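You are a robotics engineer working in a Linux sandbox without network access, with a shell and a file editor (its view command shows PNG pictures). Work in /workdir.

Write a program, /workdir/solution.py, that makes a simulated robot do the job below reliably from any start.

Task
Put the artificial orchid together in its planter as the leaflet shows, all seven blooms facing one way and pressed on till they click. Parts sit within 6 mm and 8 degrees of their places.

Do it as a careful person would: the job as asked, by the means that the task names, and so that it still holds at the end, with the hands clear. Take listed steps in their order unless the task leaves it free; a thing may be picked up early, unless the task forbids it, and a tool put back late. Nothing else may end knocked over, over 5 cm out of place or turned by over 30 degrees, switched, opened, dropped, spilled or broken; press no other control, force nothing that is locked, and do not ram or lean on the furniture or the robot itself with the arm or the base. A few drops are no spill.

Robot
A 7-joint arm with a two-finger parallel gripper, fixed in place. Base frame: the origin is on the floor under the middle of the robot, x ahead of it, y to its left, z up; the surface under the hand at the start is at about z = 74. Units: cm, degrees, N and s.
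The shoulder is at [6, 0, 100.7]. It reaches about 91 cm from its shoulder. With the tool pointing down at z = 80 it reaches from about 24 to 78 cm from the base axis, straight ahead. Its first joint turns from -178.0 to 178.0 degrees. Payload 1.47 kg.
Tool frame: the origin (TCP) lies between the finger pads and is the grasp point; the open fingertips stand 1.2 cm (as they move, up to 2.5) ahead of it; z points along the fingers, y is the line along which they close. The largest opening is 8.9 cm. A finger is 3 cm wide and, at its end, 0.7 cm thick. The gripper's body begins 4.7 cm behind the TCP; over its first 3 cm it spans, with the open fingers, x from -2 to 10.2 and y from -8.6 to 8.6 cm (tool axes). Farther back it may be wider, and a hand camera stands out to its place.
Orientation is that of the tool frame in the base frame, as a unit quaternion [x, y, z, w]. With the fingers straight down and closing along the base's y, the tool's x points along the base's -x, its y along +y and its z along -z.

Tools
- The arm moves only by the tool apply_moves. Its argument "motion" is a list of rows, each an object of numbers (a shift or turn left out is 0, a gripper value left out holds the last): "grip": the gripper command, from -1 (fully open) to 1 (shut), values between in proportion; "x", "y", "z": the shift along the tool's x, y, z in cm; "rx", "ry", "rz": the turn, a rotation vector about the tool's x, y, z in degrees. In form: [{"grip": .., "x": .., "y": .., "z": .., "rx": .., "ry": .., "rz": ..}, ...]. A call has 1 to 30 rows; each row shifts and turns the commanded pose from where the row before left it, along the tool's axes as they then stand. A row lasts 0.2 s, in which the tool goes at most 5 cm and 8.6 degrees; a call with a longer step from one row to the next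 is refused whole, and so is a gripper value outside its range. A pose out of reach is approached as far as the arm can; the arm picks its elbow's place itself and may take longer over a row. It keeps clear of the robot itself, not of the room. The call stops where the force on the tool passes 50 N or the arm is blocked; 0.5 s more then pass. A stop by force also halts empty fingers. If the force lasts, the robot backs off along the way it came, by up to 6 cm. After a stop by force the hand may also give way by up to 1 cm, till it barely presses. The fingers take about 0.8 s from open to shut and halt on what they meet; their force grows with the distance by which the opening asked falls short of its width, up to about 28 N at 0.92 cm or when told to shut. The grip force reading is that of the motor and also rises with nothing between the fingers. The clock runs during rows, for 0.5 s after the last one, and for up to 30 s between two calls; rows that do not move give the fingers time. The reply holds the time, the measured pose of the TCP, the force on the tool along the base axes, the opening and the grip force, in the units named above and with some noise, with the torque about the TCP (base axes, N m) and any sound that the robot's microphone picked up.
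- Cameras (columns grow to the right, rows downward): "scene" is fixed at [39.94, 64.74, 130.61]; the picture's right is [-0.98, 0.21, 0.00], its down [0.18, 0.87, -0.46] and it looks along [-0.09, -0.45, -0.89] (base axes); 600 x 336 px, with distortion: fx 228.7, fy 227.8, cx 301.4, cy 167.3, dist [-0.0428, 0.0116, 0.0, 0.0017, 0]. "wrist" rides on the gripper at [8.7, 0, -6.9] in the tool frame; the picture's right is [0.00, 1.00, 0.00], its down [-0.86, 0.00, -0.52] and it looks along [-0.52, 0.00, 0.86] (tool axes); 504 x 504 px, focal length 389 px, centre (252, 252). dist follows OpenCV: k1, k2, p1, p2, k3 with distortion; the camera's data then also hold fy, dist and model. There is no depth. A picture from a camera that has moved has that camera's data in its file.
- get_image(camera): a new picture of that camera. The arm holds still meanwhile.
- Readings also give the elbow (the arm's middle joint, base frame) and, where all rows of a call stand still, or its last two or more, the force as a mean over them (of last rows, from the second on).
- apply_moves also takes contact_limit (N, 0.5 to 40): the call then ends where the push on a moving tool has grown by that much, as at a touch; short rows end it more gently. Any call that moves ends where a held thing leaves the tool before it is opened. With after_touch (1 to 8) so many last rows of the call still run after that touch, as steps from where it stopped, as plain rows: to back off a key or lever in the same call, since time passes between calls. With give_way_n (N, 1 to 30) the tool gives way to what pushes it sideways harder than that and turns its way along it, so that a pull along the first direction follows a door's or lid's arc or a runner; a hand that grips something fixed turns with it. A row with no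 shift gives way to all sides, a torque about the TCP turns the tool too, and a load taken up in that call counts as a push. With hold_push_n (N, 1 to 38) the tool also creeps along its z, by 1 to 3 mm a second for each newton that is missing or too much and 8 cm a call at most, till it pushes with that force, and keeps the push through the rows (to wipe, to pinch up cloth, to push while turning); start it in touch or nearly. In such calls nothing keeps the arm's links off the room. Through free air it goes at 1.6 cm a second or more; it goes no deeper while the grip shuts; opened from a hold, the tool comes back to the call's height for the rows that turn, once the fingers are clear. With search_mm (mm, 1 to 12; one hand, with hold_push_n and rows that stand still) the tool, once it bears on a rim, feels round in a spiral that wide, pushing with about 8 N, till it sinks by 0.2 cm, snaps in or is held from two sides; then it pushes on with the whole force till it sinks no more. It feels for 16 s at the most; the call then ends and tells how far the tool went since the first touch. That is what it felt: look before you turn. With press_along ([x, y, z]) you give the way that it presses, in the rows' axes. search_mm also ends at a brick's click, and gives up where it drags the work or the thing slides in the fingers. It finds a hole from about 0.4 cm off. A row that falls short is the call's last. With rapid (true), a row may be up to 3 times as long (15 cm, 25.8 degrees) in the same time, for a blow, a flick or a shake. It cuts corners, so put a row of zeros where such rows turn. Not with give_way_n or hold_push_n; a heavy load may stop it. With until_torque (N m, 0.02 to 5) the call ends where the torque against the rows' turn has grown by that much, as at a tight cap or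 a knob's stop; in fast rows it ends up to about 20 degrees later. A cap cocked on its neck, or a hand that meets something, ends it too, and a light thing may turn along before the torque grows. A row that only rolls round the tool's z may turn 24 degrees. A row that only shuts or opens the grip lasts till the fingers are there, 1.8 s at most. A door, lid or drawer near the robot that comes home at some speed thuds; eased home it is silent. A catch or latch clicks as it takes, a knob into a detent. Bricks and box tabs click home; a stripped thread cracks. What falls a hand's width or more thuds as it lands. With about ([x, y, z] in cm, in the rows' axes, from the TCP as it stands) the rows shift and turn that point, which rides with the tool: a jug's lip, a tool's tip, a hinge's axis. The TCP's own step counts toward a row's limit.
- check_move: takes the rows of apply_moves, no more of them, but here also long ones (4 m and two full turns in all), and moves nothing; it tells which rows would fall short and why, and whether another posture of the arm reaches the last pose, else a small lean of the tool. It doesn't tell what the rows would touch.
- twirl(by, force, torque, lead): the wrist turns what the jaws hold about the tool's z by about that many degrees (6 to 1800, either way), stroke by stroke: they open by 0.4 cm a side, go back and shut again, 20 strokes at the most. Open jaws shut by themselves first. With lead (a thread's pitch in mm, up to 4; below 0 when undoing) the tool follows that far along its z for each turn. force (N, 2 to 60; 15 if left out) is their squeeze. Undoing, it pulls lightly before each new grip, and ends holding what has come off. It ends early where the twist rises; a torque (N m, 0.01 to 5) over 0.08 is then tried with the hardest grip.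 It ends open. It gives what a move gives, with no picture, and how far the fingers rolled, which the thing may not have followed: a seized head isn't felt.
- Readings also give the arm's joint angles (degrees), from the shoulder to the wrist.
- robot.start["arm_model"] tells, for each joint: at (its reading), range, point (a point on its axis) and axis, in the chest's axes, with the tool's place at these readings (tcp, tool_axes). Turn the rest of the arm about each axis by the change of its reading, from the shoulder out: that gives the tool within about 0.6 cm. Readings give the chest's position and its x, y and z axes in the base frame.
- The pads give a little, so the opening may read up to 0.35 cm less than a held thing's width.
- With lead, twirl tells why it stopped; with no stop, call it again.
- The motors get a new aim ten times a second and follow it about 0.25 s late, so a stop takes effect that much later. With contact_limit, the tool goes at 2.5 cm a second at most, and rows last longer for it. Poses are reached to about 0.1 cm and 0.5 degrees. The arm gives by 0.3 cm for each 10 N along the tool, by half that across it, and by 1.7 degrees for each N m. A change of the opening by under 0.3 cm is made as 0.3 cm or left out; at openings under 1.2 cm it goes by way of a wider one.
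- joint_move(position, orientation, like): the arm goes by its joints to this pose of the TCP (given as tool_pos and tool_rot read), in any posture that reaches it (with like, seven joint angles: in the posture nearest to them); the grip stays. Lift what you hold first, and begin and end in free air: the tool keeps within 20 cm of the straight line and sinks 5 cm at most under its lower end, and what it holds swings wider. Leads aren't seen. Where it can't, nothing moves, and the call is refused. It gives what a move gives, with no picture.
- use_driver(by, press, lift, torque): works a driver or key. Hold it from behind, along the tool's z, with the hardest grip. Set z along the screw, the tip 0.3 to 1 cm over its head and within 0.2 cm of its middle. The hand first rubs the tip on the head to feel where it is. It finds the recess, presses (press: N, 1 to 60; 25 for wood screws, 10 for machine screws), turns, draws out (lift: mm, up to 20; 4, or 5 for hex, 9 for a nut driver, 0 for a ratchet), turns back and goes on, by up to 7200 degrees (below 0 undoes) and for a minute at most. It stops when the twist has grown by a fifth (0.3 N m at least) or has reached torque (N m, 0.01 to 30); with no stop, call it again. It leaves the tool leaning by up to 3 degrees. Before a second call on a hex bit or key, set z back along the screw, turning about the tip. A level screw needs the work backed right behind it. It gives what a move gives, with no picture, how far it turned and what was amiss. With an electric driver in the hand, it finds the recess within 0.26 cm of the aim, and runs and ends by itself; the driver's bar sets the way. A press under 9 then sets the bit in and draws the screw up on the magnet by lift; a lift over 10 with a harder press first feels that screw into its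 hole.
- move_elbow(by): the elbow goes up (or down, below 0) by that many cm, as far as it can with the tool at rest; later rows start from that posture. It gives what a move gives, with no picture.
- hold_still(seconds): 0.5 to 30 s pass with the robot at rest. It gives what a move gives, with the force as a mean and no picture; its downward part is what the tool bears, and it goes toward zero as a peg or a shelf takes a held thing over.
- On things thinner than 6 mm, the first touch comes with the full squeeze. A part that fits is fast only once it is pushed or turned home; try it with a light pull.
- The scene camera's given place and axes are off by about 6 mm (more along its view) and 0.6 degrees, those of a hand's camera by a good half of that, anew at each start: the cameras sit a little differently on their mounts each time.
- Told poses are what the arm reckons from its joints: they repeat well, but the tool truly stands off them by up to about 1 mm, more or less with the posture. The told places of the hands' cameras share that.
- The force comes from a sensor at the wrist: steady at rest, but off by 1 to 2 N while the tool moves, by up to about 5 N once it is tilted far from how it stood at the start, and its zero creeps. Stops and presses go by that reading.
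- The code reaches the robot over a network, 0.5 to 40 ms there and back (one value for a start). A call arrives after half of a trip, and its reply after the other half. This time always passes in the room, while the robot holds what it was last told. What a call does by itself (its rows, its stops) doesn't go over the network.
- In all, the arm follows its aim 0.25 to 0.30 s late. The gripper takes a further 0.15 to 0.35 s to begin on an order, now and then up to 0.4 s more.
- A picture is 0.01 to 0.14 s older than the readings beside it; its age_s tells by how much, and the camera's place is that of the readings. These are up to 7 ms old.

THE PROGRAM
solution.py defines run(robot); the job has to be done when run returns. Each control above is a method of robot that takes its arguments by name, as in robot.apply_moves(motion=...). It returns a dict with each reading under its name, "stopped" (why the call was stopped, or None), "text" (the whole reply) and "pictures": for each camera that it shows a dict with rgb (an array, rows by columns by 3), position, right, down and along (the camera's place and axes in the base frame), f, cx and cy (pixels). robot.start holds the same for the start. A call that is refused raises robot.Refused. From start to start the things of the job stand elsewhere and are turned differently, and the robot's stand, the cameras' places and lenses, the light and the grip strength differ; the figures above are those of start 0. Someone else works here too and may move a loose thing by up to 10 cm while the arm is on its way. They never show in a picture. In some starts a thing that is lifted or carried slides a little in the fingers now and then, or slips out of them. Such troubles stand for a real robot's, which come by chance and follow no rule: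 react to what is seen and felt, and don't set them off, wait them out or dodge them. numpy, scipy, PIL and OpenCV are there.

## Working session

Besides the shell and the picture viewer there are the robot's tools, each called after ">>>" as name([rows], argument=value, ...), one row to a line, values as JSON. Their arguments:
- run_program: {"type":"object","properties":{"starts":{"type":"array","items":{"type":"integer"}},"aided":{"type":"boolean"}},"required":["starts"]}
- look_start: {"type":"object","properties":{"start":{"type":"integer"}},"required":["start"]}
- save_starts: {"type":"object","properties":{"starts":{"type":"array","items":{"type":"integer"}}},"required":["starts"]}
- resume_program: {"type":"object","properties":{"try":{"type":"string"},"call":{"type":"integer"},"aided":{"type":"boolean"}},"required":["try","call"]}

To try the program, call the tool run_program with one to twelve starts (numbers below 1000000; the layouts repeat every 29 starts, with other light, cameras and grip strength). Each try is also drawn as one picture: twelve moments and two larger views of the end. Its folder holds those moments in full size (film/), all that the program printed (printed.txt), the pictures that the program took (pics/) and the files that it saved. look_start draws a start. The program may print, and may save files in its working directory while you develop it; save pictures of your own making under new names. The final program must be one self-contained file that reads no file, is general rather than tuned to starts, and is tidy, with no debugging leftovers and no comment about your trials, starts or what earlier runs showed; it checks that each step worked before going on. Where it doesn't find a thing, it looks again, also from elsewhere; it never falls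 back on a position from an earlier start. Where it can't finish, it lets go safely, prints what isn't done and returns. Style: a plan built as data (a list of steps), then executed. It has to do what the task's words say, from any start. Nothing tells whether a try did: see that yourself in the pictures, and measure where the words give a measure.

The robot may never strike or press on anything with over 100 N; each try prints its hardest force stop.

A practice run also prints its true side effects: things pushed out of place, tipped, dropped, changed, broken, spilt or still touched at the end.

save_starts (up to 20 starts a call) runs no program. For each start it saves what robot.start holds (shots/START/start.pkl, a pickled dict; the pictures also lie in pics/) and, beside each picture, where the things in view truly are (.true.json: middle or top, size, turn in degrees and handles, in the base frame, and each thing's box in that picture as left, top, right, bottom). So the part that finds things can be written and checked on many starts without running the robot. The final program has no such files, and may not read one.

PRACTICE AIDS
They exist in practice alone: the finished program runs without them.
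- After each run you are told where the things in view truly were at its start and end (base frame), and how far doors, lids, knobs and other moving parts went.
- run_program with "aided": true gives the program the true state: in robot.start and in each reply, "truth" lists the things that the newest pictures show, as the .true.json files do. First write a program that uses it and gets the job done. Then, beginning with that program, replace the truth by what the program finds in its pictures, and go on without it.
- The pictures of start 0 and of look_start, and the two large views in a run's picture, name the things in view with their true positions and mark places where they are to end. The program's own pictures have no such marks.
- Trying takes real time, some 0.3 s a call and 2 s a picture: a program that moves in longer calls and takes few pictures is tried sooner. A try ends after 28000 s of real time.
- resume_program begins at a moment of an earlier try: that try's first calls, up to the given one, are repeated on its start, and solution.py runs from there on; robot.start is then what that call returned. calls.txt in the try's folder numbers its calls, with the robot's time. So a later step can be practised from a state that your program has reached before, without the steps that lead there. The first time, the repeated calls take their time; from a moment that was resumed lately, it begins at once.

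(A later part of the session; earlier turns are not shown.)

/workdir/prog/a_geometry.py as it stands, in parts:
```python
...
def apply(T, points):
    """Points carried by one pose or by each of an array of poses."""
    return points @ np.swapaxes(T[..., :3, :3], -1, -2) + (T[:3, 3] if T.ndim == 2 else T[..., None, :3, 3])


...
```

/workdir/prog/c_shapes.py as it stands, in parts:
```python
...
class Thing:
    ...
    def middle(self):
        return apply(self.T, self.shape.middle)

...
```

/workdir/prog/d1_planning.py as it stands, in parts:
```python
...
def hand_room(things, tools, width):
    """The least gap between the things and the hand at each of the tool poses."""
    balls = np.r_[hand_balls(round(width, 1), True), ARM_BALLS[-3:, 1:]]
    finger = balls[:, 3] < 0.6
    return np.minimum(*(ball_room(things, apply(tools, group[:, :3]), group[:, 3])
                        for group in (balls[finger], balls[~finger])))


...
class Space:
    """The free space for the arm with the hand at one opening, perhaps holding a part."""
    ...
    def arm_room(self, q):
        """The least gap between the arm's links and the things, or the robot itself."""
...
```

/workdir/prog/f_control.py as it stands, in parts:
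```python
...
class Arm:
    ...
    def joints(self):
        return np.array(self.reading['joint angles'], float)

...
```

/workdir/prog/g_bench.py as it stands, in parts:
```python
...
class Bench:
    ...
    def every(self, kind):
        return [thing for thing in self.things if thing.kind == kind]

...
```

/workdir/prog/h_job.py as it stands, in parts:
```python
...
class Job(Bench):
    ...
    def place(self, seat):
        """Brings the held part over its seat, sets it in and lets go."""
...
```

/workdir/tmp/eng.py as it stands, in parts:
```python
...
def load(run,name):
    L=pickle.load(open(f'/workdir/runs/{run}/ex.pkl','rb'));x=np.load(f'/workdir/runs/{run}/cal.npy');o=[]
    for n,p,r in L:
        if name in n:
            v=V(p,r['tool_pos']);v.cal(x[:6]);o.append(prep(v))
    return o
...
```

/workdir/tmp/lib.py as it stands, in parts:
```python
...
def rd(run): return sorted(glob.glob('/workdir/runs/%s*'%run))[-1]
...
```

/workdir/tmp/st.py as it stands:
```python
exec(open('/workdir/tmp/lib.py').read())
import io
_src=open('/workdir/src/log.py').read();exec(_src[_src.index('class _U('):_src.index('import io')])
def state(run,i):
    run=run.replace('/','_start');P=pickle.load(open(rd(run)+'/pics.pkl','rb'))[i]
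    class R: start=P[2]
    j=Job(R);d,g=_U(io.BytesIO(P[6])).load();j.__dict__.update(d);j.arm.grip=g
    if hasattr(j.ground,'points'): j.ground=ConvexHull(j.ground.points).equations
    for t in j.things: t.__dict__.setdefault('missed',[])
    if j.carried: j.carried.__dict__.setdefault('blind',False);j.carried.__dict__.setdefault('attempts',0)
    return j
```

>>> run_program(starts=[85,86,87,88], aided=true)

```text
start 85: the program ran to its end; ended at 1756 s after 1174 calls; force stops 0; side effects: orchid leaf3 on the floor; picture: runs/046_start85/film.png
truly, at the start (base frame, cm): stone planter middle [54.0, 41.3, 77.5], turned 72.0 degrees; moss block middle [44.5, 24.4, 76.0], turned 138.0 degrees; long leaf middle [41.4, 63.0, 75.3], turned -145.0 degrees; long leaf middle [34.7, 42.1, 75.3], turned -126.0 degrees; short leaf middle [11.6, 47.4, 73.9], turned 107.0 degrees; short leaf middle [15.8, 65.8, 75.2], turned 29.0 degrees; short flower spike middle [77.8, 24.2, 82.7], turned -30.0 degrees; tall flower spike middle [80.3, 29.2, 86.7], turned -30.0 degrees; orchid bloom middle [60.6, 29.2, 78.5], turned -46.0 degrees; orchid bloom middle [65.3, 24.3, 78.5], turned -46.0 degrees; orchid bloom middle [70.0, 19.4, 78.5], turned -46.0 degrees; orchid bloom middle [74.8, 14.5, 78.5], turned -46.0 degrees; orchid bloom middle [58.1, 22.0, 78.5], turned -46.0 degrees; orchid bloom middle [62.8, 17.1, 78.5], turned -46.0 degrees; orchid bloom middle [67.5, 12.2, 78.5], turned -46.0 degrees
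truly, at the end (base frame, cm): stone planter middle [44.4, 31.9, 77.5], turned 72.0 degrees; moss block middle [44.4, 31.9, 80.4], turned 72.0 degrees; long leaf middle [48.3, 43.9, 84.2], turned 72.0 degrees; short flower spike middle [77.8, 24.2, 82.7], turned -30.0 degrees; tall flower spike middle [80.3, 29.2, 86.7], turned -30.0 degrees; orchid bloom middle [60.6, 29.2, 78.5], turned -46.0 degrees; orchid bloom middle [65.3, 24.3, 78.5], turned -46.0 degrees; orchid bloom middle [70.0, 19.4, 78.5], turned -46.0 degrees; orchid bloom middle [74.8, 14.5, 78.5], turned -46.0 degrees; orchid bloom middle [58.1, 22.0, 78.5], turned -46.0 degrees; orchid bloom middle [62.8, 17.1, 78.5], turned -46.0 degrees; leaf block middle [31.3, 58.9, 75.5], turned -45.0 degrees
Looking again: the short leaf is not where it was.
Looking again: no short leaf is to be seen.
Looking again: no short leaf is to be seen.
Looking again: no short leaf is to be seen.
Looking again: no short leaf is to be seen.
Looking again: no short leaf is to be seen.
Looking again: no short leaf is to be seen.
Looking again: no short leaf is to be seen.
Looking again: no short leaf is to be seen.
Looking again: no short leaf is to be seen.
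Looking again: no short leaf is to be seen.
Looking again: no short leaf is to be seen.
Looking again: no short leaf is to be seen.
Looking again: no short leaf is to be seen.
Looking again: no short leaf is to be seen.
Looking again: no short leaf is to be seen.
Not done: the moss has 1 of 2 of the part "short leaf".
Not done: the moss has 0 of 1 of the part "short spike".
Not done: the short spike has 0 of 3 of the part "bloom".
Not done: the moss has 0 of 1 of the part "tall spike".
Not done: the tall spike has 0 of 4 of the part "bloom".
The orchid has not passed its last check.

start 86: the program ran to its end; ended at 1260 s after 926 calls; force stops 0; side effects: none; picture: runs/046_start86/film.png
truly, at the start (base frame, cm): stone planter middle [38.5, 47.9, 77.5], turned 111.0 degrees; moss block middle [34.8, 31.6, 76.0], turned 142.0 degrees; long leaf middle [36.0, 76.8, 75.3], turned 146.0 degrees; long leaf middle [21.8, 65.0, 78.7], turned 129.0 degrees; short leaf middle [17.3, 58.8, 78.8], turned 129.0 degrees; short leaf middle [17.0, 49.7, 75.2], turned 171.0 degrees; short flower spike middle [65.9, 28.5, 82.7], turned -46.0 degrees; tall flower spike middle [69.7, 32.6, 86.7], turned -46.0 degrees; orchid bloom middle [54.0, 25.1, 78.5], turned -61.0 degrees; orchid bloom middle [57.3, 19.2, 78.5], turned -61.0 degrees; orchid bloom middle [60.6, 13.2, 78.5], turned -61.0 degrees; orchid bloom middle [63.8, 7.2, 78.5], turned -61.0 degrees; orchid bloom middle [49.7, 18.9, 78.5], turned -61.0 degrees; orchid bloom middle [53.0, 12.9, 78.5], turned -61.0 degrees; orchid bloom middle [56.2, 6.9, 78.5], turned -61.0 degrees; leaf block middle [21.5, 59.5, 75.5], turned -51.0 degrees
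truly, at the end (base frame, cm): stone planter middle [36.7, 44.6, 77.5], turned 111.0 degrees; moss block middle [36.7, 44.6, 80.4], turned 111.0 degrees; long leaf middle [32.3, 56.4, 84.2], turned 111.0 degrees; long leaf middle [41.1, 32.7, 84.2], turned -69.0 degrees; short leaf middle [31.6, 42.7, 84.2], turned -159.0 degrees; short leaf middle [41.8, 46.5, 84.2], turned 21.0 degrees; short flower spike middle [56.4, 43.0, 74.6], turned -141.0 degrees; tall flower spike middle [69.7, 32.6, 86.7], turned -46.0 degrees; orchid bloom middle [54.0, 25.1, 78.5], turned -61.0 degrees; orchid bloom middle [57.3, 19.2, 78.5], turned -61.0 degrees; orchid bloom middle [60.6, 13.2, 78.5], turned -61.0 degrees; orchid bloom middle [63.8, 7.2, 78.5], turned -61.0 degrees; orchid bloom middle [49.7, 18.9, 78.5], turned -61.0 degrees; orchid bloom middle [53.0, 12.9, 78.5], turned -61.0 degrees; orchid bloom middle [56.2, 6.9, 78.5], turned -61.0 degrees
Looking again: the short spike slipped out of the hand.
Looking again: the hand has no way to put a short spike in its place.
Looking again: the hand has no way to put a short spike in its place.
Looking again: the hand has no way to put a short spike in its place.
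Looking again: the hand has no way to put a short spike in its place.
Looking again: the hand has no way to put a short spike in its place.
Looking again: the hand has no way to put a short spike in its place.
Looking again: the hand has no way to put a short spike in its place.
Looking again: the hand has no way to put a short spike in its place.
Looking again: the hand has no way to put a short spike in its place.
Looking again: the hand has no way to put a short spike in its place.
Looking again: the hand has no way to put a short spike in its place.
Looking again: the hand has no way to put a short spike in its place.
Looking again: the hand has no way to put a short spike in its place.
Looking again: the hand has no way to put a short spike in its place.
Looking again: the hand has no way to put a short spike in its place.
Not done: the moss has 0 of 1 of the part "short spike".
Not done: the short spike has 0 of 3 of the part "bloom".
Not done: the moss has 0 of 1 of the part "tall spike".
Not done: the tall spike has 0 of 4 of the part "bloom".
The orchid has not passed its last check.

start 87: the program ran to its end; ended at 1603 s after 1138 calls; force stops 0; side effects: none; picture: runs/046_start87/film.png
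truly, at the start (base frame, cm): stone planter middle [36.8, 47.9, 77.5], turned -55.0 degrees; moss block middle [27.6, 41.7, 76.0], turned -45.0 degrees; long leaf middle [19.9, 76.7, 75.3], turned -176.0 degrees; long leaf middle [37.0, 71.6, 75.3], turned -9.0 degrees; short leaf middle [16.7, 42.8, 75.2], turned -24.0 degrees; short leaf middle [1.7, 69.0, 75.2], turned -111.0 degrees; short flower spike middle [61.4, 37.7, 82.7], turned -45.0 degrees; tall flower spike middle [65.2, 41.9, 86.7], turned -45.0 degrees; orchid bloom middle [51.9, 37.8, 78.5], turned -47.0 degrees; orchid bloom middle [56.5, 32.8, 78.5], turned -47.0 degrees; orchid bloom middle [61.1, 27.8, 78.5], turned -47.0 degrees; orchid bloom middle [65.8, 22.8, 78.5], turned -47.0 degrees; orchid bloom middle [49.2, 30.7, 78.5], turned -47.0 degrees; orchid bloom middle [53.8, 25.7, 78.5], turned -47.0 degrees; orchid bloom middle [58.5, 20.7, 78.5], turned -47.0 degrees; bloom peg block middle [56.3, 27.9, 75.9], turned -47.0 degrees
truly, at the end (base frame, cm): stone planter middle [29.8, 47.6, 77.5], turned -55.0 degrees; moss block middle [29.8, 47.6, 80.4], turned 125.0 degrees; long leaf middle [22.6, 58.0, 84.2], turned 125.0 degrees; long leaf middle [37.0, 37.3, 84.2], turned -55.0 degrees; short leaf middle [25.4, 44.5, 84.2], turned -145.0 degrees; short leaf middle [34.2, 50.8, 84.2], turned 35.0 degrees; short flower spike middle [23.4, 56.6, 88.2], turned -55.0 degrees; tall flower spike middle [34.7, 40.8, 92.2], turned -55.0 degrees; orchid bloom middle [35.7, 39.2, 105.0], turned -59.0 degrees; orchid bloom middle [29.5, 48.0, 103.0], turned -55.0 degrees; orchid bloom middle [38.6, 35.0, 102.6], turned -56.0 degrees; orchid bloom middle [32.6, 43.5, 105.0], turned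 -55.0 degrees; orchid bloom middle [19.8, 61.2, 95.3], turned -55.0 degrees; orchid bloom middle [25.8, 52.6, 97.3], turned -55.0 degrees; orchid bloom middle [22.7, 57.0, 97.2], turned -55.0 degrees; bloom peg block middle [56.1, 27.9, 75.9], turned -47.0 degrees
Looking again: the short spike slipped out of the hand.
Looking again: the tall spike slipped out of the hand.
Looking again: the fingers met something beside the bloom.
Looking again: the fingers met something beside the bloom.
Looking again: the fingers met something beside the bloom.
Looking again: the fingers met something beside the bloom.
Looking again: the fingers met something beside the bloom.
The orchid is put together.

start 88: the program ran to its end; ended at 615 s after 398 calls; force stops 0; side effects: none; picture: runs/046_start88/film.png
truly, at the start (base frame, cm): stone planter middle [46.6, 48.8, 77.5], turned 163.0 degrees; moss block middle [32.7, 38.4, 76.0], turned -71.0 degrees; long leaf middle [30.5, 69.6, 78.7], turned 129.0 degrees; long leaf middle [24.8, 64.9, 78.7], turned 129.0 degrees; short leaf middle [20.3, 58.7, 78.8], turned 129.0 degrees; short leaf middle [10.2, 54.0, 75.2], turned -78.0 degrees; short flower spike middle [69.7, 29.3, 82.7], turned -48.0 degrees; tall flower spike middle [73.6, 33.2, 86.7], turned -48.0 degrees; orchid bloom middle [54.8, 28.7, 78.5], turned -61.0 degrees; orchid bloom middle [58.1, 22.7, 78.5], turned -61.0 degrees; orchid bloom middle [61.4, 16.8, 78.5], turned -61.0 degrees; orchid bloom middle [64.7, 10.8, 78.5], turned -61.0 degrees; orchid bloom middle [50.5, 22.4, 78.5], turned -61.0 degrees; orchid bloom middle [53.8, 16.4, 78.5], turned -61.0 degrees; orchid bloom middle [57.1, 10.5, 78.5], turned -61.0 degrees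; bloom peg block middle [56.7, 18.0, 75.9], turned -61.0 degrees
truly, at the end (base frame, cm): stone planter middle [41.4, 45.0, 77.5], turned 163.0 degrees; moss block middle [41.4, 45.0, 80.4], turned -17.0 degrees; long leaf middle [53.5, 41.3, 84.2], turned -17.0 degrees; long leaf middle [29.4, 48.7, 84.2], turned 163.0 degrees; short leaf middle [39.9, 39.8, 84.2], turned -107.0 degrees; short leaf middle [43.1, 50.2, 84.2], turned 73.0 degrees; short flower spike middle [39.3, 46.4, 76.5], turned -78.0 degrees; tall flower spike middle [73.6, 33.3, 86.7], turned -48.0 degrees; orchid bloom middle [54.8, 28.7, 78.5], turned -61.0 degrees; orchid bloom middle [58.1, 22.7, 78.5], turned -61.0 degrees; orchid bloom middle [61.4, 16.8, 78.5], turned -61.0 degrees; orchid bloom middle [64.7, 10.8, 78.5], turned -61.0 degrees; orchid bloom middle [50.5, 22.4, 78.5], turned -61.0 degrees; orchid bloom middle [53.8, 16.4, 78.5], turned -61.0 degrees; orchid bloom middle [57.1, 10.5, 78.5], turned -61.0 degrees; bloom peg block middle [56.7, 18.0, 75.9], turned -61.0 degrees
Looking again: the short spike slipped out of the hand.
Looking again: the arm cannot lay the short spike down.
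Looking again: the arm cannot get a view of the table.
Looking again: the arm cannot get a view of the table.
Looking again: the arm cannot get a view of the table.
Looking again: the arm cannot get a view of the table.
Looking again: the arm cannot get a view of the table.
Looking again: the arm cannot get a view of the table.
Looking again: the arm cannot get a view of the table.
Looking again: the arm cannot get a view of the table.
Looking again: the arm cannot get a view of the table.
Looking again: the arm cannot get a view of the table.
Looking again: the arm cannot get a view of the table.
Looking again: the arm cannot get a view of the table.
Looking again: the arm cannot get a view of the table.
Looking again: the arm cannot get a view of the table.
Not done: the moss has 0 of 1 of the part "short spike".
Not done: the short spike has 0 of 3 of the part "bloom".
Not done: the moss has 0 of 1 of the part "tall spike".
Not done: the tall spike has 0 of 4 of the part "bloom".
The orchid has not passed its last check.
```

```bash
cd /workdir && python tmp/sum.py 046 b | cut -c1-260 | grep -v "^ !no short\|^ !the hand has no\|^ !the arm cannot get a v"; grep -n "short leaf" runs/046_start85/log.txt | head -40 | cut -c1-220
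```

```text
== 046_start85
256 long leaf faces0 27/64>moss c208: w0.99 t-2.29 f23s(-0.02 none) S(0.37 -0.01 2°) {thud, thud, thud}
325 long leaf edges0 2/0>moss c12: w4.96 t-0.15 S(0.05 0.05 0°) !the short leaf is not where it was@440
516 short leaf faces0 7/72>moss c203: w1.04 t-0.03 S(0.09 -0.04 1°) !no short leaf is to be seen@574
 R R R R R R R R R R R R R R !no short leaf is to be seen@766
 R R R R R R R R R R R R R R !no short leaf is to be seen@988
 R R R R R R R R R R R R R R !no short leaf is to be seen@1233
 R R R R R R R R R R R R R R !no short leaf is to be seen@1501
1756.2  END cpu 534 4
== 046_start86
227 long leaf faces36 17/75>moss c394: w1.0 t-2.41 f7s(-2.42) S(0.24 -0.07 2°)
453 short spike stem0 59/60>moss c127: w0.6 {short spike [ 45.  38. 109.]} {thud, thud} w0.0 !the short spike slipped out of the hand@482
534 short spike stem0 1/0>room c536: w0.6 t-0.11 !the hand has no way to put a short spike in its place@592
710 short spike stem0 1/0>room c380: w0.6 t-0.04 !the hand has no way to put a short spike in its place@763
995 short spike stem0 1/0>room c380: w0.6 t0.06 !the hand has no way to put a short spike in its place@1047
1260.4  END cpu 205 5
== 046_start87
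286 long leaf faces20 34/77>moss c329: w0.99 t-0.95 S(0.01 0.03 1°)
608 short spike stem0 59/60>moss c125: w0.61 {short spike [27. 50. 98.]} w0.0 !the short spike slipped out of the hand@640
951 tall spike stem0 30/30>moss c207: w0.61 {tall spike [ 30.  44. 103.]} w0.0 !the tall spike slipped out of the hand@980
1085 bloom cap0 3/2>tall spike c59: !the fingers met something beside the bloom@1105
1324 bloom cap0 15/15>tall spike c141: !the fingers met something beside the bloom@1335
1368 bloom cap0 0/1>tall spike c216: !the fingers met something beside the bloom@1388
1438 bloom cap0 15/15>tall spike c243: !the fingers met something beside the bloom@1456
1491 bloom cap0 0/0>bloom rack c170: !the fingers met something beside the bloom@1504
1603.1  END cpu 222 14
== 046_start88
477 short spike bend0 2/0>moss c12: w0.61 {short spike [ 33.  48. 109.]} w0.0 !the short spike slipped out of the hand@502
552 short spike stem0 85/85>room c612: w0.61 !the arm cannot lay the short spike down@576
 !the arm cannot lay the short spike down@576
614.6  END cpu 1714 5
116: 366.8  fit_parts short leaf moss 2
117: 366.8    examine short leaf[11.5,65.5,74.9]
118: 381.8    examine short leaf[11.2,43.1,73.2]
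119: 440.1     TROUBLE the short leaf is not where it was
127: 480.8    #60 track short leaf True (0.91, 475) [0.02 0.01 0.05] [-0.8  0.4 -1.1] err [ 0.1 -0.1  0. ]
131: 515.8  fit_parts short leaf moss 2
132: 515.8    plan short leaf[11.5,65.4,74.9] [2] -> <short leaf[11.5,65.4,74.9] faces0 lean 7/72 seat:moss[0.0,1.4,0.0]90 cost 203> (4s)
133: 515.8   choose short leaf [2] -> <short leaf[11.5,65.4,74.9] faces0 lean 7/72 seat:moss[0.0,1.4,0.0]90 cost 203> (4s)
134: 515.8   pick <short leaf[11.5,65.4,74.9] faces0 lean 7/72 seat:moss[0.0,1.4,0.0]90 cost 203>
135: 530.8     #65 track short leaf True (0.99, 204) [ 0.02 -0.03 -0.03] [0.8 0.1 1.2] err [ 0.1 -0.1  0. ]
138: 538.9     #66 track_hold short leaf True ((0.27, 145), (0.97, 147), 57) [-0.22  0.21  0.5 ] [ 3.2  1.  -2.2] err [ 0.1 -0.1  0. ]
139: 538.9    plan short leaf[11.2,65.6,79.8] [2] -> <short leaf[11.2,65.6,79.8] faces0 lean 7/75 seat:moss[0.0,1.4,0.0]90 cost 118> 
140: 538.9   choose short leaf [2] -> <short leaf[11.2,65.6,79.8] faces0 lean 7/75 seat:moss[0.0,1.4,0.0]90 cost 118> 
142: 553.4     #67 track_hold short leaf True ((0.45, 139), (0.91, 141), 57) [-0.09 -0.34 -0.01] [ 3.4  0.1 -0.7] err [-0.1 -0.1  0.1]
144: 557.5     #68 track_hold short leaf True ((0.82, 138), (0.84, 140), 57) [0.03 0.   0.  ] [-0.   0.1 -0.2] err [-0.   0.   0.1]
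146: 563.0     #69 track_hold short leaf True ((0.86, 139), (0.91, 141), 57) [-0.05 -0.02 -0.01] [ 0.2 -0.1  0.3] err [-0.  -0.   0.1]
149: 569.1      #70 track_hold short leaf True ((0.8, 124), (0.83, 121), 57) [0.08 0.02 0.03] [-0.1  0.4 -0.3] err [-0.  -0.1  0. ]
152: 569.1       SEATED short leaf faces moss [-0.09 -0.03 -0.04 -0.18  0.45 -0.46]
153: 574.3      #71 track short leaf True (0.97, 179) [ 0.    0.01 -0.01] [-0.   1.4 -0.1] err [-0.1 -0.1  0.1]
154: 574.3    TROUBLE no short leaf is to be seen
165: 625.5  fit_parts short leaf moss 2
166: 625.5    TROUBLE no short leaf is to be seen
192: 766.3  fit_parts short leaf moss 2
193: 766.3    TROUBLE no short leaf is to be seen
204: 812.8  fit_parts short leaf moss 2
205: 812.8    TROUBLE no short leaf is to be seen
216: 855.6  fit_parts short leaf moss 2
217: 855.6    TROUBLE no short leaf is to be seen
243: 987.8  fit_parts short leaf moss 2
244: 987.8    TROUBLE no short leaf is to be seen
255:1065.0  fit_parts short leaf moss 2
256:1065.0    TROUBLE no short leaf is to be seen
267:1117.4  fit_parts short leaf moss 2
268:1117.4    TROUBLE no short leaf is to be seen
294:1233.4  fit_parts short leaf moss 2
295:1233.4    TROUBLE no short leaf is to be seen
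306:1309.4  fit_parts short leaf moss 2
307:1309.4    TROUBLE no short leaf is to be seen
318:1357.0  fit_parts short leaf moss 2
319:1357.0    TROUBLE no short leaf is to be seen
```

```bash
cd /workdir && awk '$1>=200 && $1<=445' runs/046_start85/log.txt | cut -c1-200 | head -70; cat tmp/sh3.py; cat tmp/top.py
```

```text
 200.8     #24 track long leaf True (0.97, 224) [-0.09  0.05  0.04] [-0.2  0.8 -0.5] err [-0.1  0.   0.1]
 204.2      move 4 left [0.01 0.04 0.07] F [0.2 0.  0.5] w 2.21 
 204.2      shut w 0.96 F [0.1, 0.1, 0.5]
 208.3     #25 track_hold long leaf True ((0.12, 160), (0.99, 167), 61) [ 0.28 -0.23  0.45] [9.6 2.2 6.1] err [-0.  -0.  -0.1]
 208.3    plan long leaf[40.0,45.6,80.0] [2] -> <long leaf[40.0,45.6,80.0] faces0 lean 9/75 seat:moss[6.6,0.0,0.0]0 cost 47> 
 208.3   choose long leaf [2] -> <long leaf[40.0,45.6,80.0] faces0 lean 9/75 seat:moss[6.6,0.0,0.0]0 cost 47> 
 208.3   place seat:moss[6.6,0.0,0.0]0
 223.2     #26 track_hold long leaf True ((0.71, 167), (0.96, 172), 61) [ 0.36 -0.    0.12] [0.  1.6 1.5] err [ 0.5 -0.  -0.1]
 223.2     #26 track moss True (0.95, 65) [0.02 0.01 0.  ] [ 0. -0. -0.] err [-0. -0.  0.]
 228.3     #27 track_hold long leaf True ((0.95, 174), (0.97, 167), 61) [-0. -0. -0.] [0. 0. 0.] err [ 0.5 -0.1 -0.2]
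 228.3     #27 track moss True (0.99, 122) [-0.01  0.04  0.01] [ 0. -0. -0.] err [-0.1  0.   0. ]
 234.2     #28 track_hold long leaf True ((0.94, 174), (0.96, 172), 61) [-0.  0. -0.] [0. 0. 0.] err [ 0.4 -0.1 -0.2]
 234.2     #28 track moss True (0.98, 203) [0.01 0.   0.  ] [ 0.  0. -0.] err [-0.  0.  0.]
 238.3      move 2 left [-0.06 -0.01 -2.68] F [ 0.5 -0.5  0.9] w 0.91 STOP
 238.3      !! apply_moves call 150 stopped in row 3: it sank and bears again, or is held from two sides; the commanded pose is now the measured one [] F [0.6, 0.7, 0.8] w 0.91
 243.5      feel 5s ['[-0.12, -0.11, -0.86]', 'it sank and bears again, or is held from']
 244.5      #29 track_hold long leaf True ((0.92, 166), (0.98, 168), 61) [ 0.12 -0.04 -0.02] [-1.1 -0.3  0.4] err [ 0.4 -0.1 -0.2]
 249.0       move 8 left [-0.07 -0.15 -0.56] F [ 1.7  0.9 -1.7] w 0.91 STOP
 250.0      #30 track_hold long leaf True ((0.95, 168), (0.98, 155), 61) [ 0. -0.  0.] [ 0.  0. -0.] err [ 0.4  0.  -0. ]
 250.0    push_home seat:moss[6.6,0.0,0.0]0 2.27 -> True (4s)
 250.0    release seat:moss[6.6,0.0,0.0]0
 250.0       SEATED long leaf faces moss [-0.1  -0.23  0.52 -2.37  1.23 -0.46]
 255.8      #31 track long leaf True (1.0, 222) [-0.03  0.06 -0.01] [-0.8  1.1  0.2] err [-0.1  0.   0.1]
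 255.8    plan long leaf[45.2,68.0,75.1] [1] -> <long leaf[45.2,68.0,75.1] faces0 lean 27/64 seat:moss[-6.6,0.0,0.0]180 cost 208> 
 255.8   choose long leaf [1] -> <long leaf[45.2,68.0,75.1] faces0 lean 27/64 seat:moss[-6.6,0.0,0.0]180 cost 208> 
 255.8   pick <long leaf[45.2,68.0,75.1] faces0 lean 27/64 seat:moss[-6.6,0.0,0.0]180 cost 208>
 263.6     #32 track long leaf True (0.99, 241) [0.01 0.03 0.07] [-0.8 -0.1  0.1] err [ 0.  -0.   0.2]
 266.8      move 4 left [0.03 0.   0.08] F [-0.2  0.   0.6] w 2.21 
 266.8      shut w 0.99 F [-0.2, 0.2, 0.9]
 270.9     #33 track_hold long leaf True ((0.14, 160), (0.99, 156), 57) [-0.94  0.31  0.63] [-14.9  -4.3 -11.9] err [ 0.  -0.1  0. ]
 270.9    plan long leaf[44.2,68.2,80.3] [1] -> None 
 270.9     plan long leaf[44.2,68.2,80.3] [16] -> <long leaf[44.2,68.2,80.3] faces0 lean 27/79 seat:leaf rack[-11.1,-2.0,0.0]180 cost 113> 
 270.9    plan_over_rack long leaf[44.2,68.2,80.3] [1] -> <long leaf[44.2,68.2,80.3] faces0 lean 27/79 seat:leaf rack[-11.1,-2.0,0.0]180 cost 152> 
 270.9   choose long leaf [1] -> <long leaf[44.2,68.2,80.3] faces0 lean 27/79 seat:leaf rack[-11.1,-2.0,0.0]180 cost 152> 
 270.9   place seat:leaf rack[-11.1,-2.0,0.0]180
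 284.1     #34 track_hold long leaf True ((0.91, 156), (0.99, 159), 57) [ 0.04 -0.   -0.03] [-0.9 -0.1 -0. ] err [-0.   0.   0.1]
 284.1     #34 track leaf rack True (1.0, 17) [ 0.02  0.01 -0.05] [ 0.   0.1 -0. ] err [ 0. -0. -0.]
 289.2     #35 track_hold long leaf True ((0.99, 162), (0.98, 170), 3) [-0. -0. -0.] [-0.  0. -0.] err [0.  0.  0.1]
 289.2     #35 track leaf rack True (1.0, 20) [-0.01  0.01  0.  ] [-0.  0.  0.] err [ 0. -0. -0.]
 293.2     #36 track_hold long leaf True ((0.95, 162), (0.99, 169), 57) [ 0.07 -0.06 -0.  ] [-0.3 -0.1  0.2] err [ 0.1 -0.1  0.1]
 293.2     #36 track leaf rack True (1.0, 45) [ 0.02  0.01 -0.  ] [ 0.  0. -0.] err [ 0.1 -0.  -0. ]
 297.7      move 2 left [-0.04  0.   -2.29] F [ 0.3 -0.3  0.4] w 0.99 STOP
 320.3      feel 23s ['[0.17, 0.14, -0.02]']
 321.3      #37 track_hold long leaf True ((0.94, 122), (0.99, 134), 3) [0.08 0.01 0.04] [-0.2  0.6  0.4] err [ 0.1 -0.1  0.1]
 321.3    push_home seat:leaf rack[-11.1,-2.0,0.0]180 2.27 -> True 
 321.3    release seat:leaf rack[-11.1,-2.0,0.0]180
 321.3       SEATED long leaf faces leaf rack [-0.37  0.01 -0.01 -0.04  0.53  1.64]
 322.6       !! apply_moves call 191 None ['heard: thud, thud, thud'] F [0.1, 0.0, 0.3] w 2.16
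 325.3      #38 track long leaf True (0.97, 246) [0.24 0.16 0.02] [1.8 1.5 0.8] err [ 0.2 -0.1  0.2]
 325.3    plan long leaf[24.9,49.6,77.0] [1] -> <long leaf[24.9,49.6,77.0] edges0 lean 2/0 seat:moss[-6.6,0.0,0.0]180 cost 12> 
 325.3   choose long leaf [1] -> <long leaf[24.9,49.6,77.0] edges0 lean 2/0 seat:moss[-6.6,0.0,0.0]180 cost 12> 
 325.3   pick <long leaf[24.9,49.6,77.0] edges0 lean 2/0 seat:moss[-6.6,0.0,0.0]180 cost 12>
 334.0     #39 track leaf rack True (1.0, 12) [0.21 0.22 0.01] [-0.   0.  -0.3] err [ 0.1 -0.   0. ]
 334.0     #39 track long leaf True (0.98, 205) [-0.24 -0.2  -0.01] [-1.4  0.2 -0.6] err [0.1 0.  0.2]
 337.3      move 4 left [-0.01 -0.05  0.04] F [ 0.  -0.4  0.3] w 6.64 
 337.3      shut w 4.96 F [-0.2, -0.4, 0.3]
 342.0     #40 track_hold long leaf True ((0.98, 180), (0.99, 182), 3) [ 0. -0. -0.] [ 0.  0. -0.] err [0.  0.  0.1]
 342.0    plan long leaf[24.8,49.7,81.5] [1] -> <long leaf[24.8,49.7,81.5] edges0 lean 2/0 seat:moss[-6.6,0.0,0.0]180 cost 7> 
 342.0   choose long leaf [1] -> <long leaf[24.8,49.7,81.5] edges0 lean 2/0 seat:moss[-6.6,0.0,0.0]180 cost 7> 
 342.0   place seat:moss[-6.6,0.0,0.0]180
 348.4     #41 track_hold long leaf True ((0.97, 180), (0.99, 182), 3) [0.05 0.01 0.03] [ 0.1  0.3 -0.2] err [0.  0.  0.1]
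 348.4     #41 track moss True (1.0, 24) [ 0.04 -0.04 -0.04] [-0. -0.  0.] err [-0. -0.  0.]
 351.7     #42 track_hold long leaf True ((1.0, 180), (1.0, 180), 3) [-0.  0. -0.] [-0.  0.  0.] err [-0.   0.   0.1]
 351.7     #42 track moss True (1.0, 57) [-0.01  0.   -0.01] [-0.  -0.   0.1] err [-0. -0.  0.]
 355.8     #43 track_hold long leaf True ((0.97, 180), (0.97, 182), 3) [-0.  0. -0.] [-0.  0.  0.] err [-0.1  0.   0.1]
 355.8     #43 track moss True (1.0, 80) [-0.   -0.01 -0.01] [-0. -0. -0.] err [-0. -0. -0.]
 359.9      move 2 left [ 0.07 -0.03 -0.15] F [ 0.2 -0.3  1.1] w 4.96 STOP
 360.9      #44 track_hold long leaf True ((0.93, 175), (0.94, 178), 61) [ 0.  0. -0.] [-0.  0.  0.] err [0.  0.1 0.1]
 360.9    push_home seat:moss[-6.6,0.0,0.0]180 2.27 -> True 
 360.9    release seat:moss[-6.6,0.0,0.0]180
exec(open('/workdir/tmp/lib.py').read())
# usage: cols run:i,j,k[@zoom] ...
cols=int(sys.argv[1]);ims=[];names=[];plain=False
for a in sys.argv[2:]:
    if a=='plain': plain=True;continue
    run,sel=a.split(':');z=float(sel.split('@')[1]) if '@' in sel else 1;run=run.replace('/','_start')
    for i in map(int,sel.split('@')[0].split(',')):
        v,th=picview(run,i);S=1 if z==1 and cols>2 else 2 if z<2 else 4
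        im=draw(v,[] if plain else [t for t in th if t.kind!='leaflet'],S)
        if z>1:
            c=[t for t in th if isinstance(t.shape,Part)];c=min(c,key=lambda t:t.distance(v.tool[None,:3,3]+v.tool[:3,2])[0])
            q=(v.project(c.place-(0 if c.kind=='bloom' else 1.5)*Z)*S).astype(int);R=int(252*S/z);q=np.clip(q,R,504*S-R);im=im[q[1]-R:q[1]+R,q[0]-R:q[0]+R]
        ims.append(cv2.resize(im,(504,504) if cols>2 else (800,800),interpolation=cv2.INTER_AREA));names.append(f'{run[-2:]} #{i} {v.name} c{v.call}')
sheet(ims,'/workdir/tmp/a.png',cols,min(1.1,3.4/cols) if cols>2 else 1,names)
exec(open('/workdir/tmp/st.py').read())
def top(j,S=6,tools=()):
    im=np.full((130*S,130*S,3),40,'u1');P=lambda p:np.c_[(95-p[:,1])*S,(110-p[:,0])*S].astype(np.int32)
    for r in (45,60,75): cv2.circle(im,(95*S,110*S),r*S,(70,70,70),1)
    L=[(apply(t.T,p),t) for t in j.things[1:] for p in t.shape.pieces]
    for p,t in sorted(L,key=lambda x:x[0][:,2].max()):
        c={'planter':(220,220,220),'moss':(40,120,90),'leaflet':(160,160,160),'rack':(120,170,200),'leaf':(60,150,40),'spike':(30,220,200),'bloom':(200,100,230) if t.seat else (0,0,255)}[t.sort]
        cv2.fillConvexPoly(im,cv2.convexHull(P(p)),c)
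    G=grid(range(-20,110,2),range(-35,95,2))
    if j.ground is not None: cv2.polylines(im,[cv2.convexHull(P(G[j.inland(G)>0]))],1,(255,100,0),1)
    return im
def npics(run): return len(pickle.load(open(rd(run.replace('/','_start'))+'/pics.pkl','rb')))
if __name__=='__main__' and sys.argv[0].endswith('top.py'):
    ims=[]
    for a in sys.argv[1:]:
        run,i=a.split(':');j=state(run,int(i));ims.append(top(j,5));cv2.putText(ims[-1],a,(5,20),0,.6,(0,255,255),1)
        for t in j.things:
            if isinstance(t.shape,Part) and not t.seat: print(a,t.kind,t.middle.round(1),'up',t.T[2,:3].round(2))
    cv2.imwrite('/workdir/tmp/a.png',np.hstack(ims))
```

View /workdir/runs/046_start85/film.png

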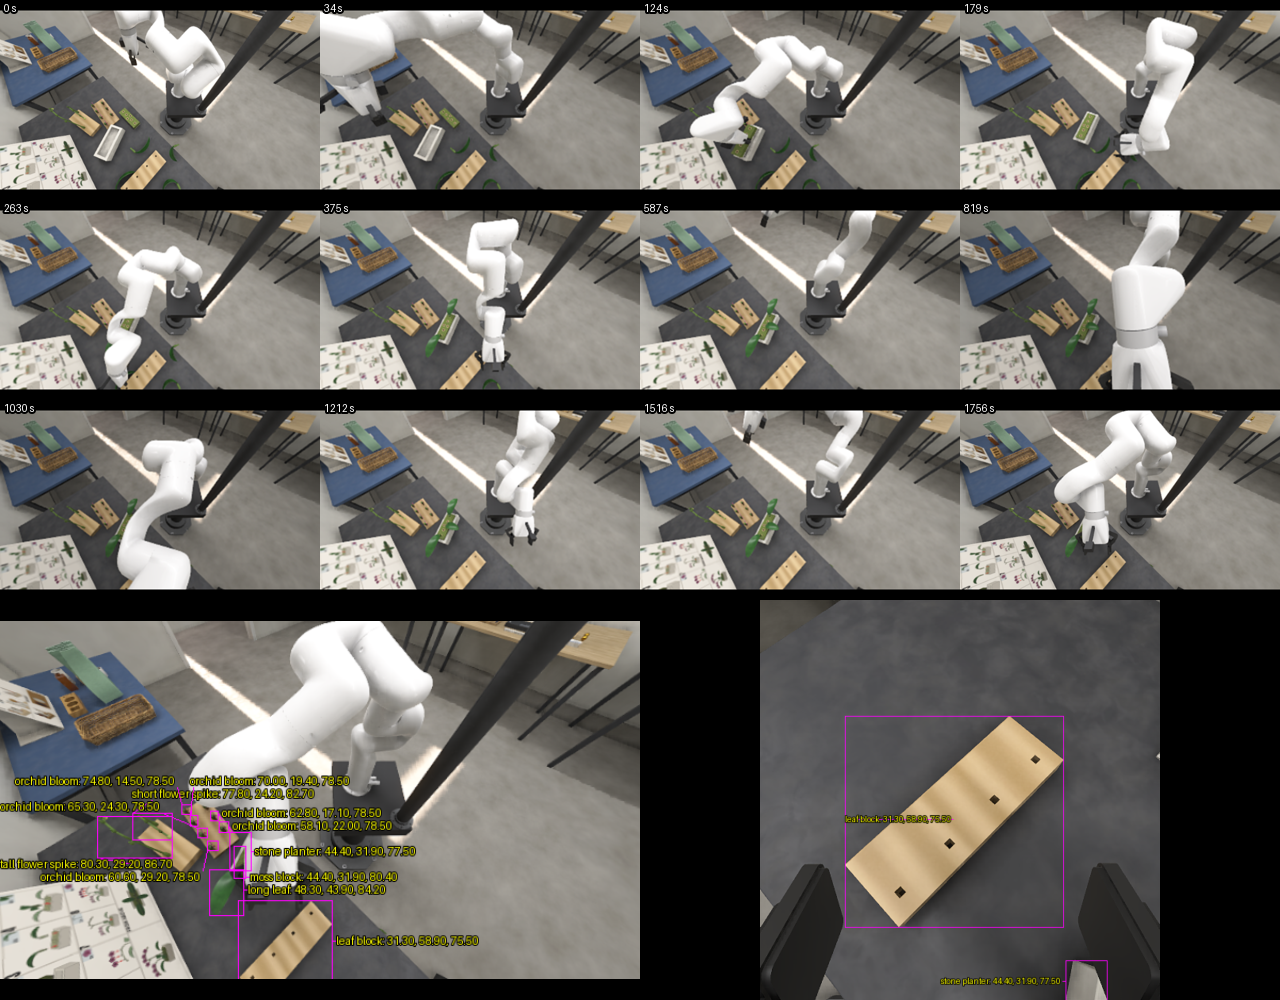

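```bash
cd /workdir && cat tmp/st.py; cat > tmp/p1.py <<'E'
exec(open('/workdir/tmp/st.py').read())
for run in ('046_start85','045_start56'):
  P=pickle.load(open(rd(run)+'/pics.pkl','rb'))
  for i,p in enumerate(P[:62]):
    tr=[x for x in p[4] or () if isinstance(x,dict) and x['name']=='short leaf' and x['centre'][1]<55 and x['centre'][0]<20]
    if tr: print(run,i,p[2]['time_s'],tr[0]['centre'],tr[0].get('turn'))
for i in (34,35,36,37,38):
    j=state('046/85',i);lf=[t for t in j.every('short leaf') if t.place[1]<55][0]
    T=j.arm.tool
    print(i,T[:3,3].round(1),T[:3,2].round(2),T[:3,0].round(2),'room',hand_room([lf],T[None],2.2),Space([lf],2.2).arm_room(j.arm.joints[None]),lf.middle.round(1),apply(lf.T,lf.shape.hull).max(0).round(1),apply(lf.T,lf.shape.hull).min(0).round(1))
E
python tmp/p1.py
```

```text
exec(open('/workdir/tmp/lib.py').read())
import io
_src=open('/workdir/src/log.py').read();exec(_src[_src.index('class _U('):_src.index('import io')])
def state(run,i):
    run=run.replace('/','_start');P=pickle.load(open(rd(run)+'/pics.pkl','rb'))[i]
    class R: start=P[2]
    j=Job(R);d,g=_U(io.BytesIO(P[6])).load();j.__dict__.update(d);j.arm.grip=g
    if hasattr(j.ground,'points'): j.ground=ConvexHull(j.ground.points).equations
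    for t in j.things: t.__dict__.setdefault('missed',[])
    if j.carried: j.carried.__dict__.setdefault('blind',False);j.carried.__dict__.setdefault('attempts',0)
    return j
046_start85 0 8.8 [11.6, 47.4, 73.9] None
046_start85 1 11.9 [11.6, 47.4, 73.9] None
046_start85 2 20.2 [11.6, 47.4, 73.9] None
046_start85 3 23.7 [11.6, 47.4, 73.9] None
046_start85 4 27.3 [11.6, 47.4, 73.9] None
046_start85 5 31.1 [11.6, 47.4, 73.9] None
046_start85 6 34.2 [11.6, 47.4, 73.9] None
046_start85 7 36.5 [11.6, 47.4, 73.9] None
046_start85 8 39.0 [11.6, 47.4, 73.9] None
046_start85 9 68.7 [11.6, 47.4, 73.9] None
046_start85 10 76.0 [11.6, 47.4, 73.9] None
046_start85 11 105.6 [11.6, 47.4, 73.9] None
046_start85 12 113.6 [11.6, 47.4, 73.9] None
046_start85 13 120.5 [11.6, 47.4, 73.9] None
046_start85 14 125.2 [11.6, 47.4, 73.9] None
046_start85 15 127.7 [11.6, 47.4, 73.9] None
046_start85 16 132.9 [11.6, 47.4, 73.9] None
046_start85 17 137.3 [11.6, 47.4, 73.9] None
046_start85 18 141.2 [11.6, 47.4, 73.9] None
046_start85 19 156.5 [11.6, 47.4, 73.9] None
046_start85 20 162.9 [11.6, 47.4, 73.9] None
046_start85 21 170.8 [11.6, 47.4, 73.9] None
046_start85 22 179.2 [11.6, 47.4, 73.9] None
046_start85 23 185.7 [11.6, 47.4, 73.9] None
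046_start85 24 200.8 [11.6, 47.4, 73.9] None
046_start85 25 208.3 [11.6, 47.4, 73.9] None
046_start85 26 223.2 [11.6, 47.4, 73.9] None
046_start85 27 228.3 [11.6, 47.4, 73.9] None
046_start85 28 234.2 [11.6, 47.4, 73.9] None
046_start85 29 244.5 [11.6, 47.4, 73.9] None
046_start85 30 250.0 [11.6, 47.4, 73.9] None
046_start85 31 255.8 [11.6, 47.4, 73.9] None
046_start85 32 263.6 [11.6, 47.4, 73.9] None
046_start85 33 270.9 [11.6, 47.4, 73.9] None
046_start85 34 284.1 [11.6, 47.4, 73.9] None
046_start85 35 289.2 [11.6, 47.4, 73.9] None
046_start85 36 293.2 [11.6, 47.4, 73.9] None
046_start85 37 321.3 [11.6, 47.4, 73.9] None
045_start56 0 6.4 [11.6, 47.4, 73.9] None
045_start56 1 10.1 [11.6, 47.4, 73.9] None
045_start56 2 15.8 [11.6, 47.4, 73.9] None
045_start56 3 18.3 [11.6, 47.4, 73.9] None
045_start56 4 20.8 [11.6, 47.4, 73.9] None
045_start56 5 25.2 [11.6, 47.4, 73.9] None
045_start56 6 28.5 [11.6, 47.4, 73.9] None
045_start56 7 30.8 [11.6, 47.4, 73.9] None
045_start56 8 33.1 [11.6, 47.4, 73.9] None
045_start56 9 59.3 [11.6, 47.4, 73.9] None
045_start56 10 68.2 [11.6, 47.4, 73.9] None
045_start56 11 102.3 [11.6, 47.4, 73.9] None
045_start56 12 110.3 [11.6, 47.4, 73.9] None
045_start56 13 117.8 [11.6, 47.4, 73.9] None
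045_start56 14 122.5 [11.6, 47.4, 73.9] None
045_start56 15 125.2 [11.6, 47.4, 73.9] None
045_start56 16 130.6 [11.6, 47.4, 73.9] None
045_start56 17 135.7 [11.6, 47.4, 73.9] None
045_start56 18 140.4 [11.6, 47.4, 73.9] None
045_start56 19 156.8 [11.6, 47.4, 73.9] None
045_start56 20 163.3 [11.6, 47.4, 73.9] None
045_start56 21 173.1 [11.6, 47.4, 73.9] None
045_start56 22 176.7 [11.6, 47.4, 73.9] None
045_start56 23 183.5 [11.6, 47.4, 73.9] None
045_start56 24 198.8 [11.6, 47.4, 73.9] None
045_start56 25 206.3 [11.6, 47.4, 73.9] None
045_start56 26 220.5 [11.6, 47.4, 73.9] None
045_start56 27 223.8 [11.6, 47.4, 73.9] None
045_start56 28 228.0 [11.6, 47.4, 73.9] None
045_start56 29 249.3 [11.6, 47.4, 73.9] None
045_start56 30 255.4 [11.6, 47.4, 73.9] None
045_start56 31 263.9 [11.6, 47.4, 73.9] None
045_start56 32 271.1 [11.6, 47.4, 73.9] None
045_start56 33 282.2 [11.6, 47.4, 73.9] None
045_start56 34 287.6 [11.6, 47.4, 73.9] None
045_start56 35 291.7 [11.6, 47.4, 73.9] None
045_start56 36 301.6 [11.6, 47.4, 73.9] None
045_start56 37 306.0 [11.6, 47.4, 73.9] None
045_start56 38 310.5 [11.4, 47.4, 73.4] None
045_start56 39 318.4 [11.4, 47.4, 73.4] None
045_start56 40 326.5 [11.4, 47.4, 73.4] None
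045_start56 41 333.9 [11.4, 47.4, 73.4] None
045_start56 42 337.2 [11.4, 47.4, 73.4] None
045_start56 43 341.3 [11.4, 47.4, 73.4] None
045_start56 44 346.1 [11.4, 47.4, 73.4] None
045_start56 45 351.8 [11.4, 47.4, 73.4] None
045_start56 46 359.9 [11.4, 47.4, 73.4] None
045_start56 47 372.2 [11.4, 47.4, 73.4] None
045_start56 48 378.7 [11.4, 47.4, 73.4] None
045_start56 49 390.2 [11.4, 47.4, 73.4] None
045_start56 50 405.2 [11.4, 47.4, 73.4] None
045_start56 51 412.6 [10.5, 47.2, 78.3] None
34 [20.  48.  87.2] [ 0.97 -0.16 -0.18] [ 0.13  0.97 -0.21] room [5.05975398] [6.] [13.6 47.1 74.9] [16.2 52.4 77.7] [ 9.  42.  71.7]
35 [20.  48.1 90.5] [ 0.97 -0.16 -0.17] [ 0.12  0.97 -0.22] room [6.] [6.] [13.6 47.1 74.9] [16.2 52.4 77.7] [ 9.  42.  71.7]
36 [20.  48.2 85.2] [ 0.97 -0.17 -0.17] [ 0.13  0.97 -0.22] room [3.32211227] [6.] [13.6 47.1 74.9] [16.2 52.4 77.7] [ 9.  42.  71.7]
37 [20.1 48.4 82.5] [ 0.98 -0.15 -0.16] [ 0.11  0.97 -0.22] room [0.65210121] [6.] [13.6 47.1 74.9] [16.2 52.4 77.7] [ 9.  42.  71.7]
38 [15.8 49.1 83.2] [ 0.97 -0.16 -0.16] [ 0.12  0.97 -0.22] room [1.7971433] [6.] [13.6 47.1 74.9] [16.2 52.4 77.7] [ 9.  42.  71.7]
```

```bash
cd /workdir && python tmp/sum.py 046_start87 | cut -c1-200 | sed -n 6,30p; awk '$1>=1060 && $1<=1110' runs/046_start87/log.txt | cut -c1-200 | head -30;  awk '$1>=1320 && $1<=1340' runs/046_start87/log.txt | cut -c1-200 | tail -8
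```

```text
395 short leaf faces0 28/66>moss c124: w1.05 t-2.4 f24s(0.05 none) S(0.13 -0.04 3°)
480 short leaf faces0 27/66>leaf rack c239: w0.99 t-0.01 S(0.07 -0.17 2°)
536 short leaf edges0 2/0>moss c33: w4.15 t-2.33 f22s(-0.08 none) S(0.07 0.05 4°)
608 short spike stem0 59/60>moss c125: w0.61 {short spike [27. 50. 98.]} w0.0 !the short spike slipped out of the hand@640
693 short spike stem0 32/75>moss c249: w0.65 t-2.33 f22s(-0.03 none) S(0.06 0.04 3°)
756 bloom cap0 2/2>short spike c63: w1.43 t-0.12 {snap} S(0.20 -0.16 0°)
822 bloom cap0 3/1>short spike c26: w1.43 t-0.27 {snap} S(0.11 0.01 0°)
885 bloom cap0 3/1>short spike c27: w1.43 t-0.24 {snap} S(0.22 -0.14 0°)
951 tall spike stem0 30/30>moss c207: w0.61 {tall spike [ 30.  44. 103.]} w0.0 !the tall spike slipped out of the hand@980
1035 tall spike stem0 48/75>moss c189: w0.61 t-2.18 f6s(-2.24) S(0.16 -0.21 1°)
1085 bloom cap0 3/2>tall spike c59: !the fingers met something beside the bloom@1105
1142 bloom cap0 3/2>tall spike c48: w1.43 t-0.27 {snap} S(0.12 -0.04 0°)
1201 bloom cap0 3/1>tall spike c129: w1.43 t-0.27 {snap} S(0.19 -0.07 0°)
1264 bloom cap0 3/2>tall spike c63: w1.43 t-0.25 {snap} S(0.10 -0.00 0°)
1324 bloom cap0 15/15>tall spike c141: !the fingers met something beside the bloom@1335
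1368 bloom cap0 0/1>tall spike c216: !the fingers met something beside the bloom@1388
1438 bloom cap0 15/15>tall spike c243: !the fingers met something beside the bloom@1456
1491 bloom cap0 0/0>bloom rack c170: !the fingers met something beside the bloom@1504
1535 bloom cap0 14/15>bloom rack c198: w1.43 t-0.36 {snap} S(0.06 -0.07 0°)
1603.1  END cpu 222 14
1064.5     #124 track_hold tall spike True ((1.0, 84), (0.99, 76), 3) [ 0. -0.  0.] [-0.  0. -0.] err [-0.1 -0.  -0.1]
1064.5     #124 track moss True (1.0, 16) [-0.04 -0.07 -0.01] [-0.  -0.   0.2] err [-0.  -0.1  0. ]
1067.8     #125 track_hold tall spike True ((1.0, 84), (0.99, 83), 3) [ 0. -0.  0.] [-0.  0. -0.] err [-0.2 -0.  -0. ]
1067.8     #125 track moss True (1.0, 42) [0.01 0.01 0.  ] [0. 0. 0.] err [-0.  -0.1  0. ]
1072.0     #126 track_hold tall spike True ((0.98, 84), (0.97, 78), 3) [ 0. -0.  0.] [-0.  0. -0.] err [-0.2 -0.  -0.1]
1072.0     #126 track moss True (1.0, 53) [-0.    0.    0.01] [-0.  0.  0.] err [-0.  -0.1  0. ]
1074.4      move 2 left [-0.03 -0.08 -2.18] F [0.3 0.9 0.3] w 0.61 STOP
1074.4      !! apply_moves call 714 stopped in row 3: it sank and bears again, or is held from two sides; the commanded pose is now the measured one [] F [0.4, 0.9, 0.8] w 0.61
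1080.3      feel 6s ['[0.09, 0.09, -2.24]', 'it sank and bears again, or is held from']
1081.3      #127 track_hold tall spike True ((0.96, 83), (0.95, 88), 3) [ 0. -0.  0.] [-0.  0. -0.] err [-0.1  0.  -0.1]
1081.3    push_home seat:moss[3.0,0.0,0.0]0 2.27 -> True 
1081.3    release seat:moss[3.0,0.0,0.0]0
1081.3       SEATED tall spike stem moss [-0.1   0.13 -0.21 -0.22  0.45 -0.32]
1085.4      #128 track tall spike True (0.99, 138) [ 0.   -0.03  0.02] [-0.2  1.6 -1.5] err [-0.2 -0.2  0.1]
1085.4  fit_parts bloom tall spike 4
1085.4    plan bloom[52.0,38.0,77.1] [1] -> <bloom[52.0,38.0,77.1] cap0 lean 3/2 seat:tall spike[-4.0,0.0,19.0]-90 cost 59> 
1085.4   choose bloom [1] -> <bloom[52.0,38.0,77.1] cap0 lean 3/2 seat:tall spike[-4.0,0.0,19.0]-90 cost 59> 
1085.4   pick <bloom[52.0,38.0,77.1] cap0 lean 3/2 seat:tall spike[-4.0,0.0,19.0]-90 cost 59>
1101.7     #129 track bloom rack True (1.0, 11) [ 0.01 -0.07  0.  ] [-0.  -0.   0.2] 
1101.7     #129 track bloom True (0.26, 95) [-0.02  0.05  0.  ] [ 0.5 -3.3 -1.9] err [-0.1 -0.3 -0.1]
1103.7      move 4 left [-0.02 -0.15 -2.53] F [0.1 0.9 1.2] w 2.72 STOP
1104.6    TROUBLE the fingers met something beside the bloom
1104.6  survey
1323.7    plan bloom[52.0,37.9,77.1] [1] -> <bloom[52.0,37.9,77.1] cap0 lean 15/15 seat:tall spike[6.7,0.0,21.4]-90 cost 141> 
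1323.7   choose bloom [1] -> <bloom[52.0,37.9,77.1] cap0 lean 15/15 seat:tall spike[6.7,0.0,21.4]-90 cost 141> 
1323.7   pick <bloom[52.0,37.9,77.1] cap0 lean 15/15 seat:tall spike[6.7,0.0,21.4]-90 cost 141>
1331.9     #157 track bloom rack True (1.0, 31) [ 0.03  0.01 -0.03] [-0. -0. -0.] 
1331.9     #157 track bloom True (0.35, 95) [-0.03  0.02 -0.  ] [-0.1  0.5 -2.1] err [-0.1 -0.2 -0.1]
1334.0      move 4 left [-0.34 -0.38 -2.03] F [0.1 1.  1.5] w 2.75 STOP
1334.9    TROUBLE the fingers met something beside the bloom
1334.9  survey
```

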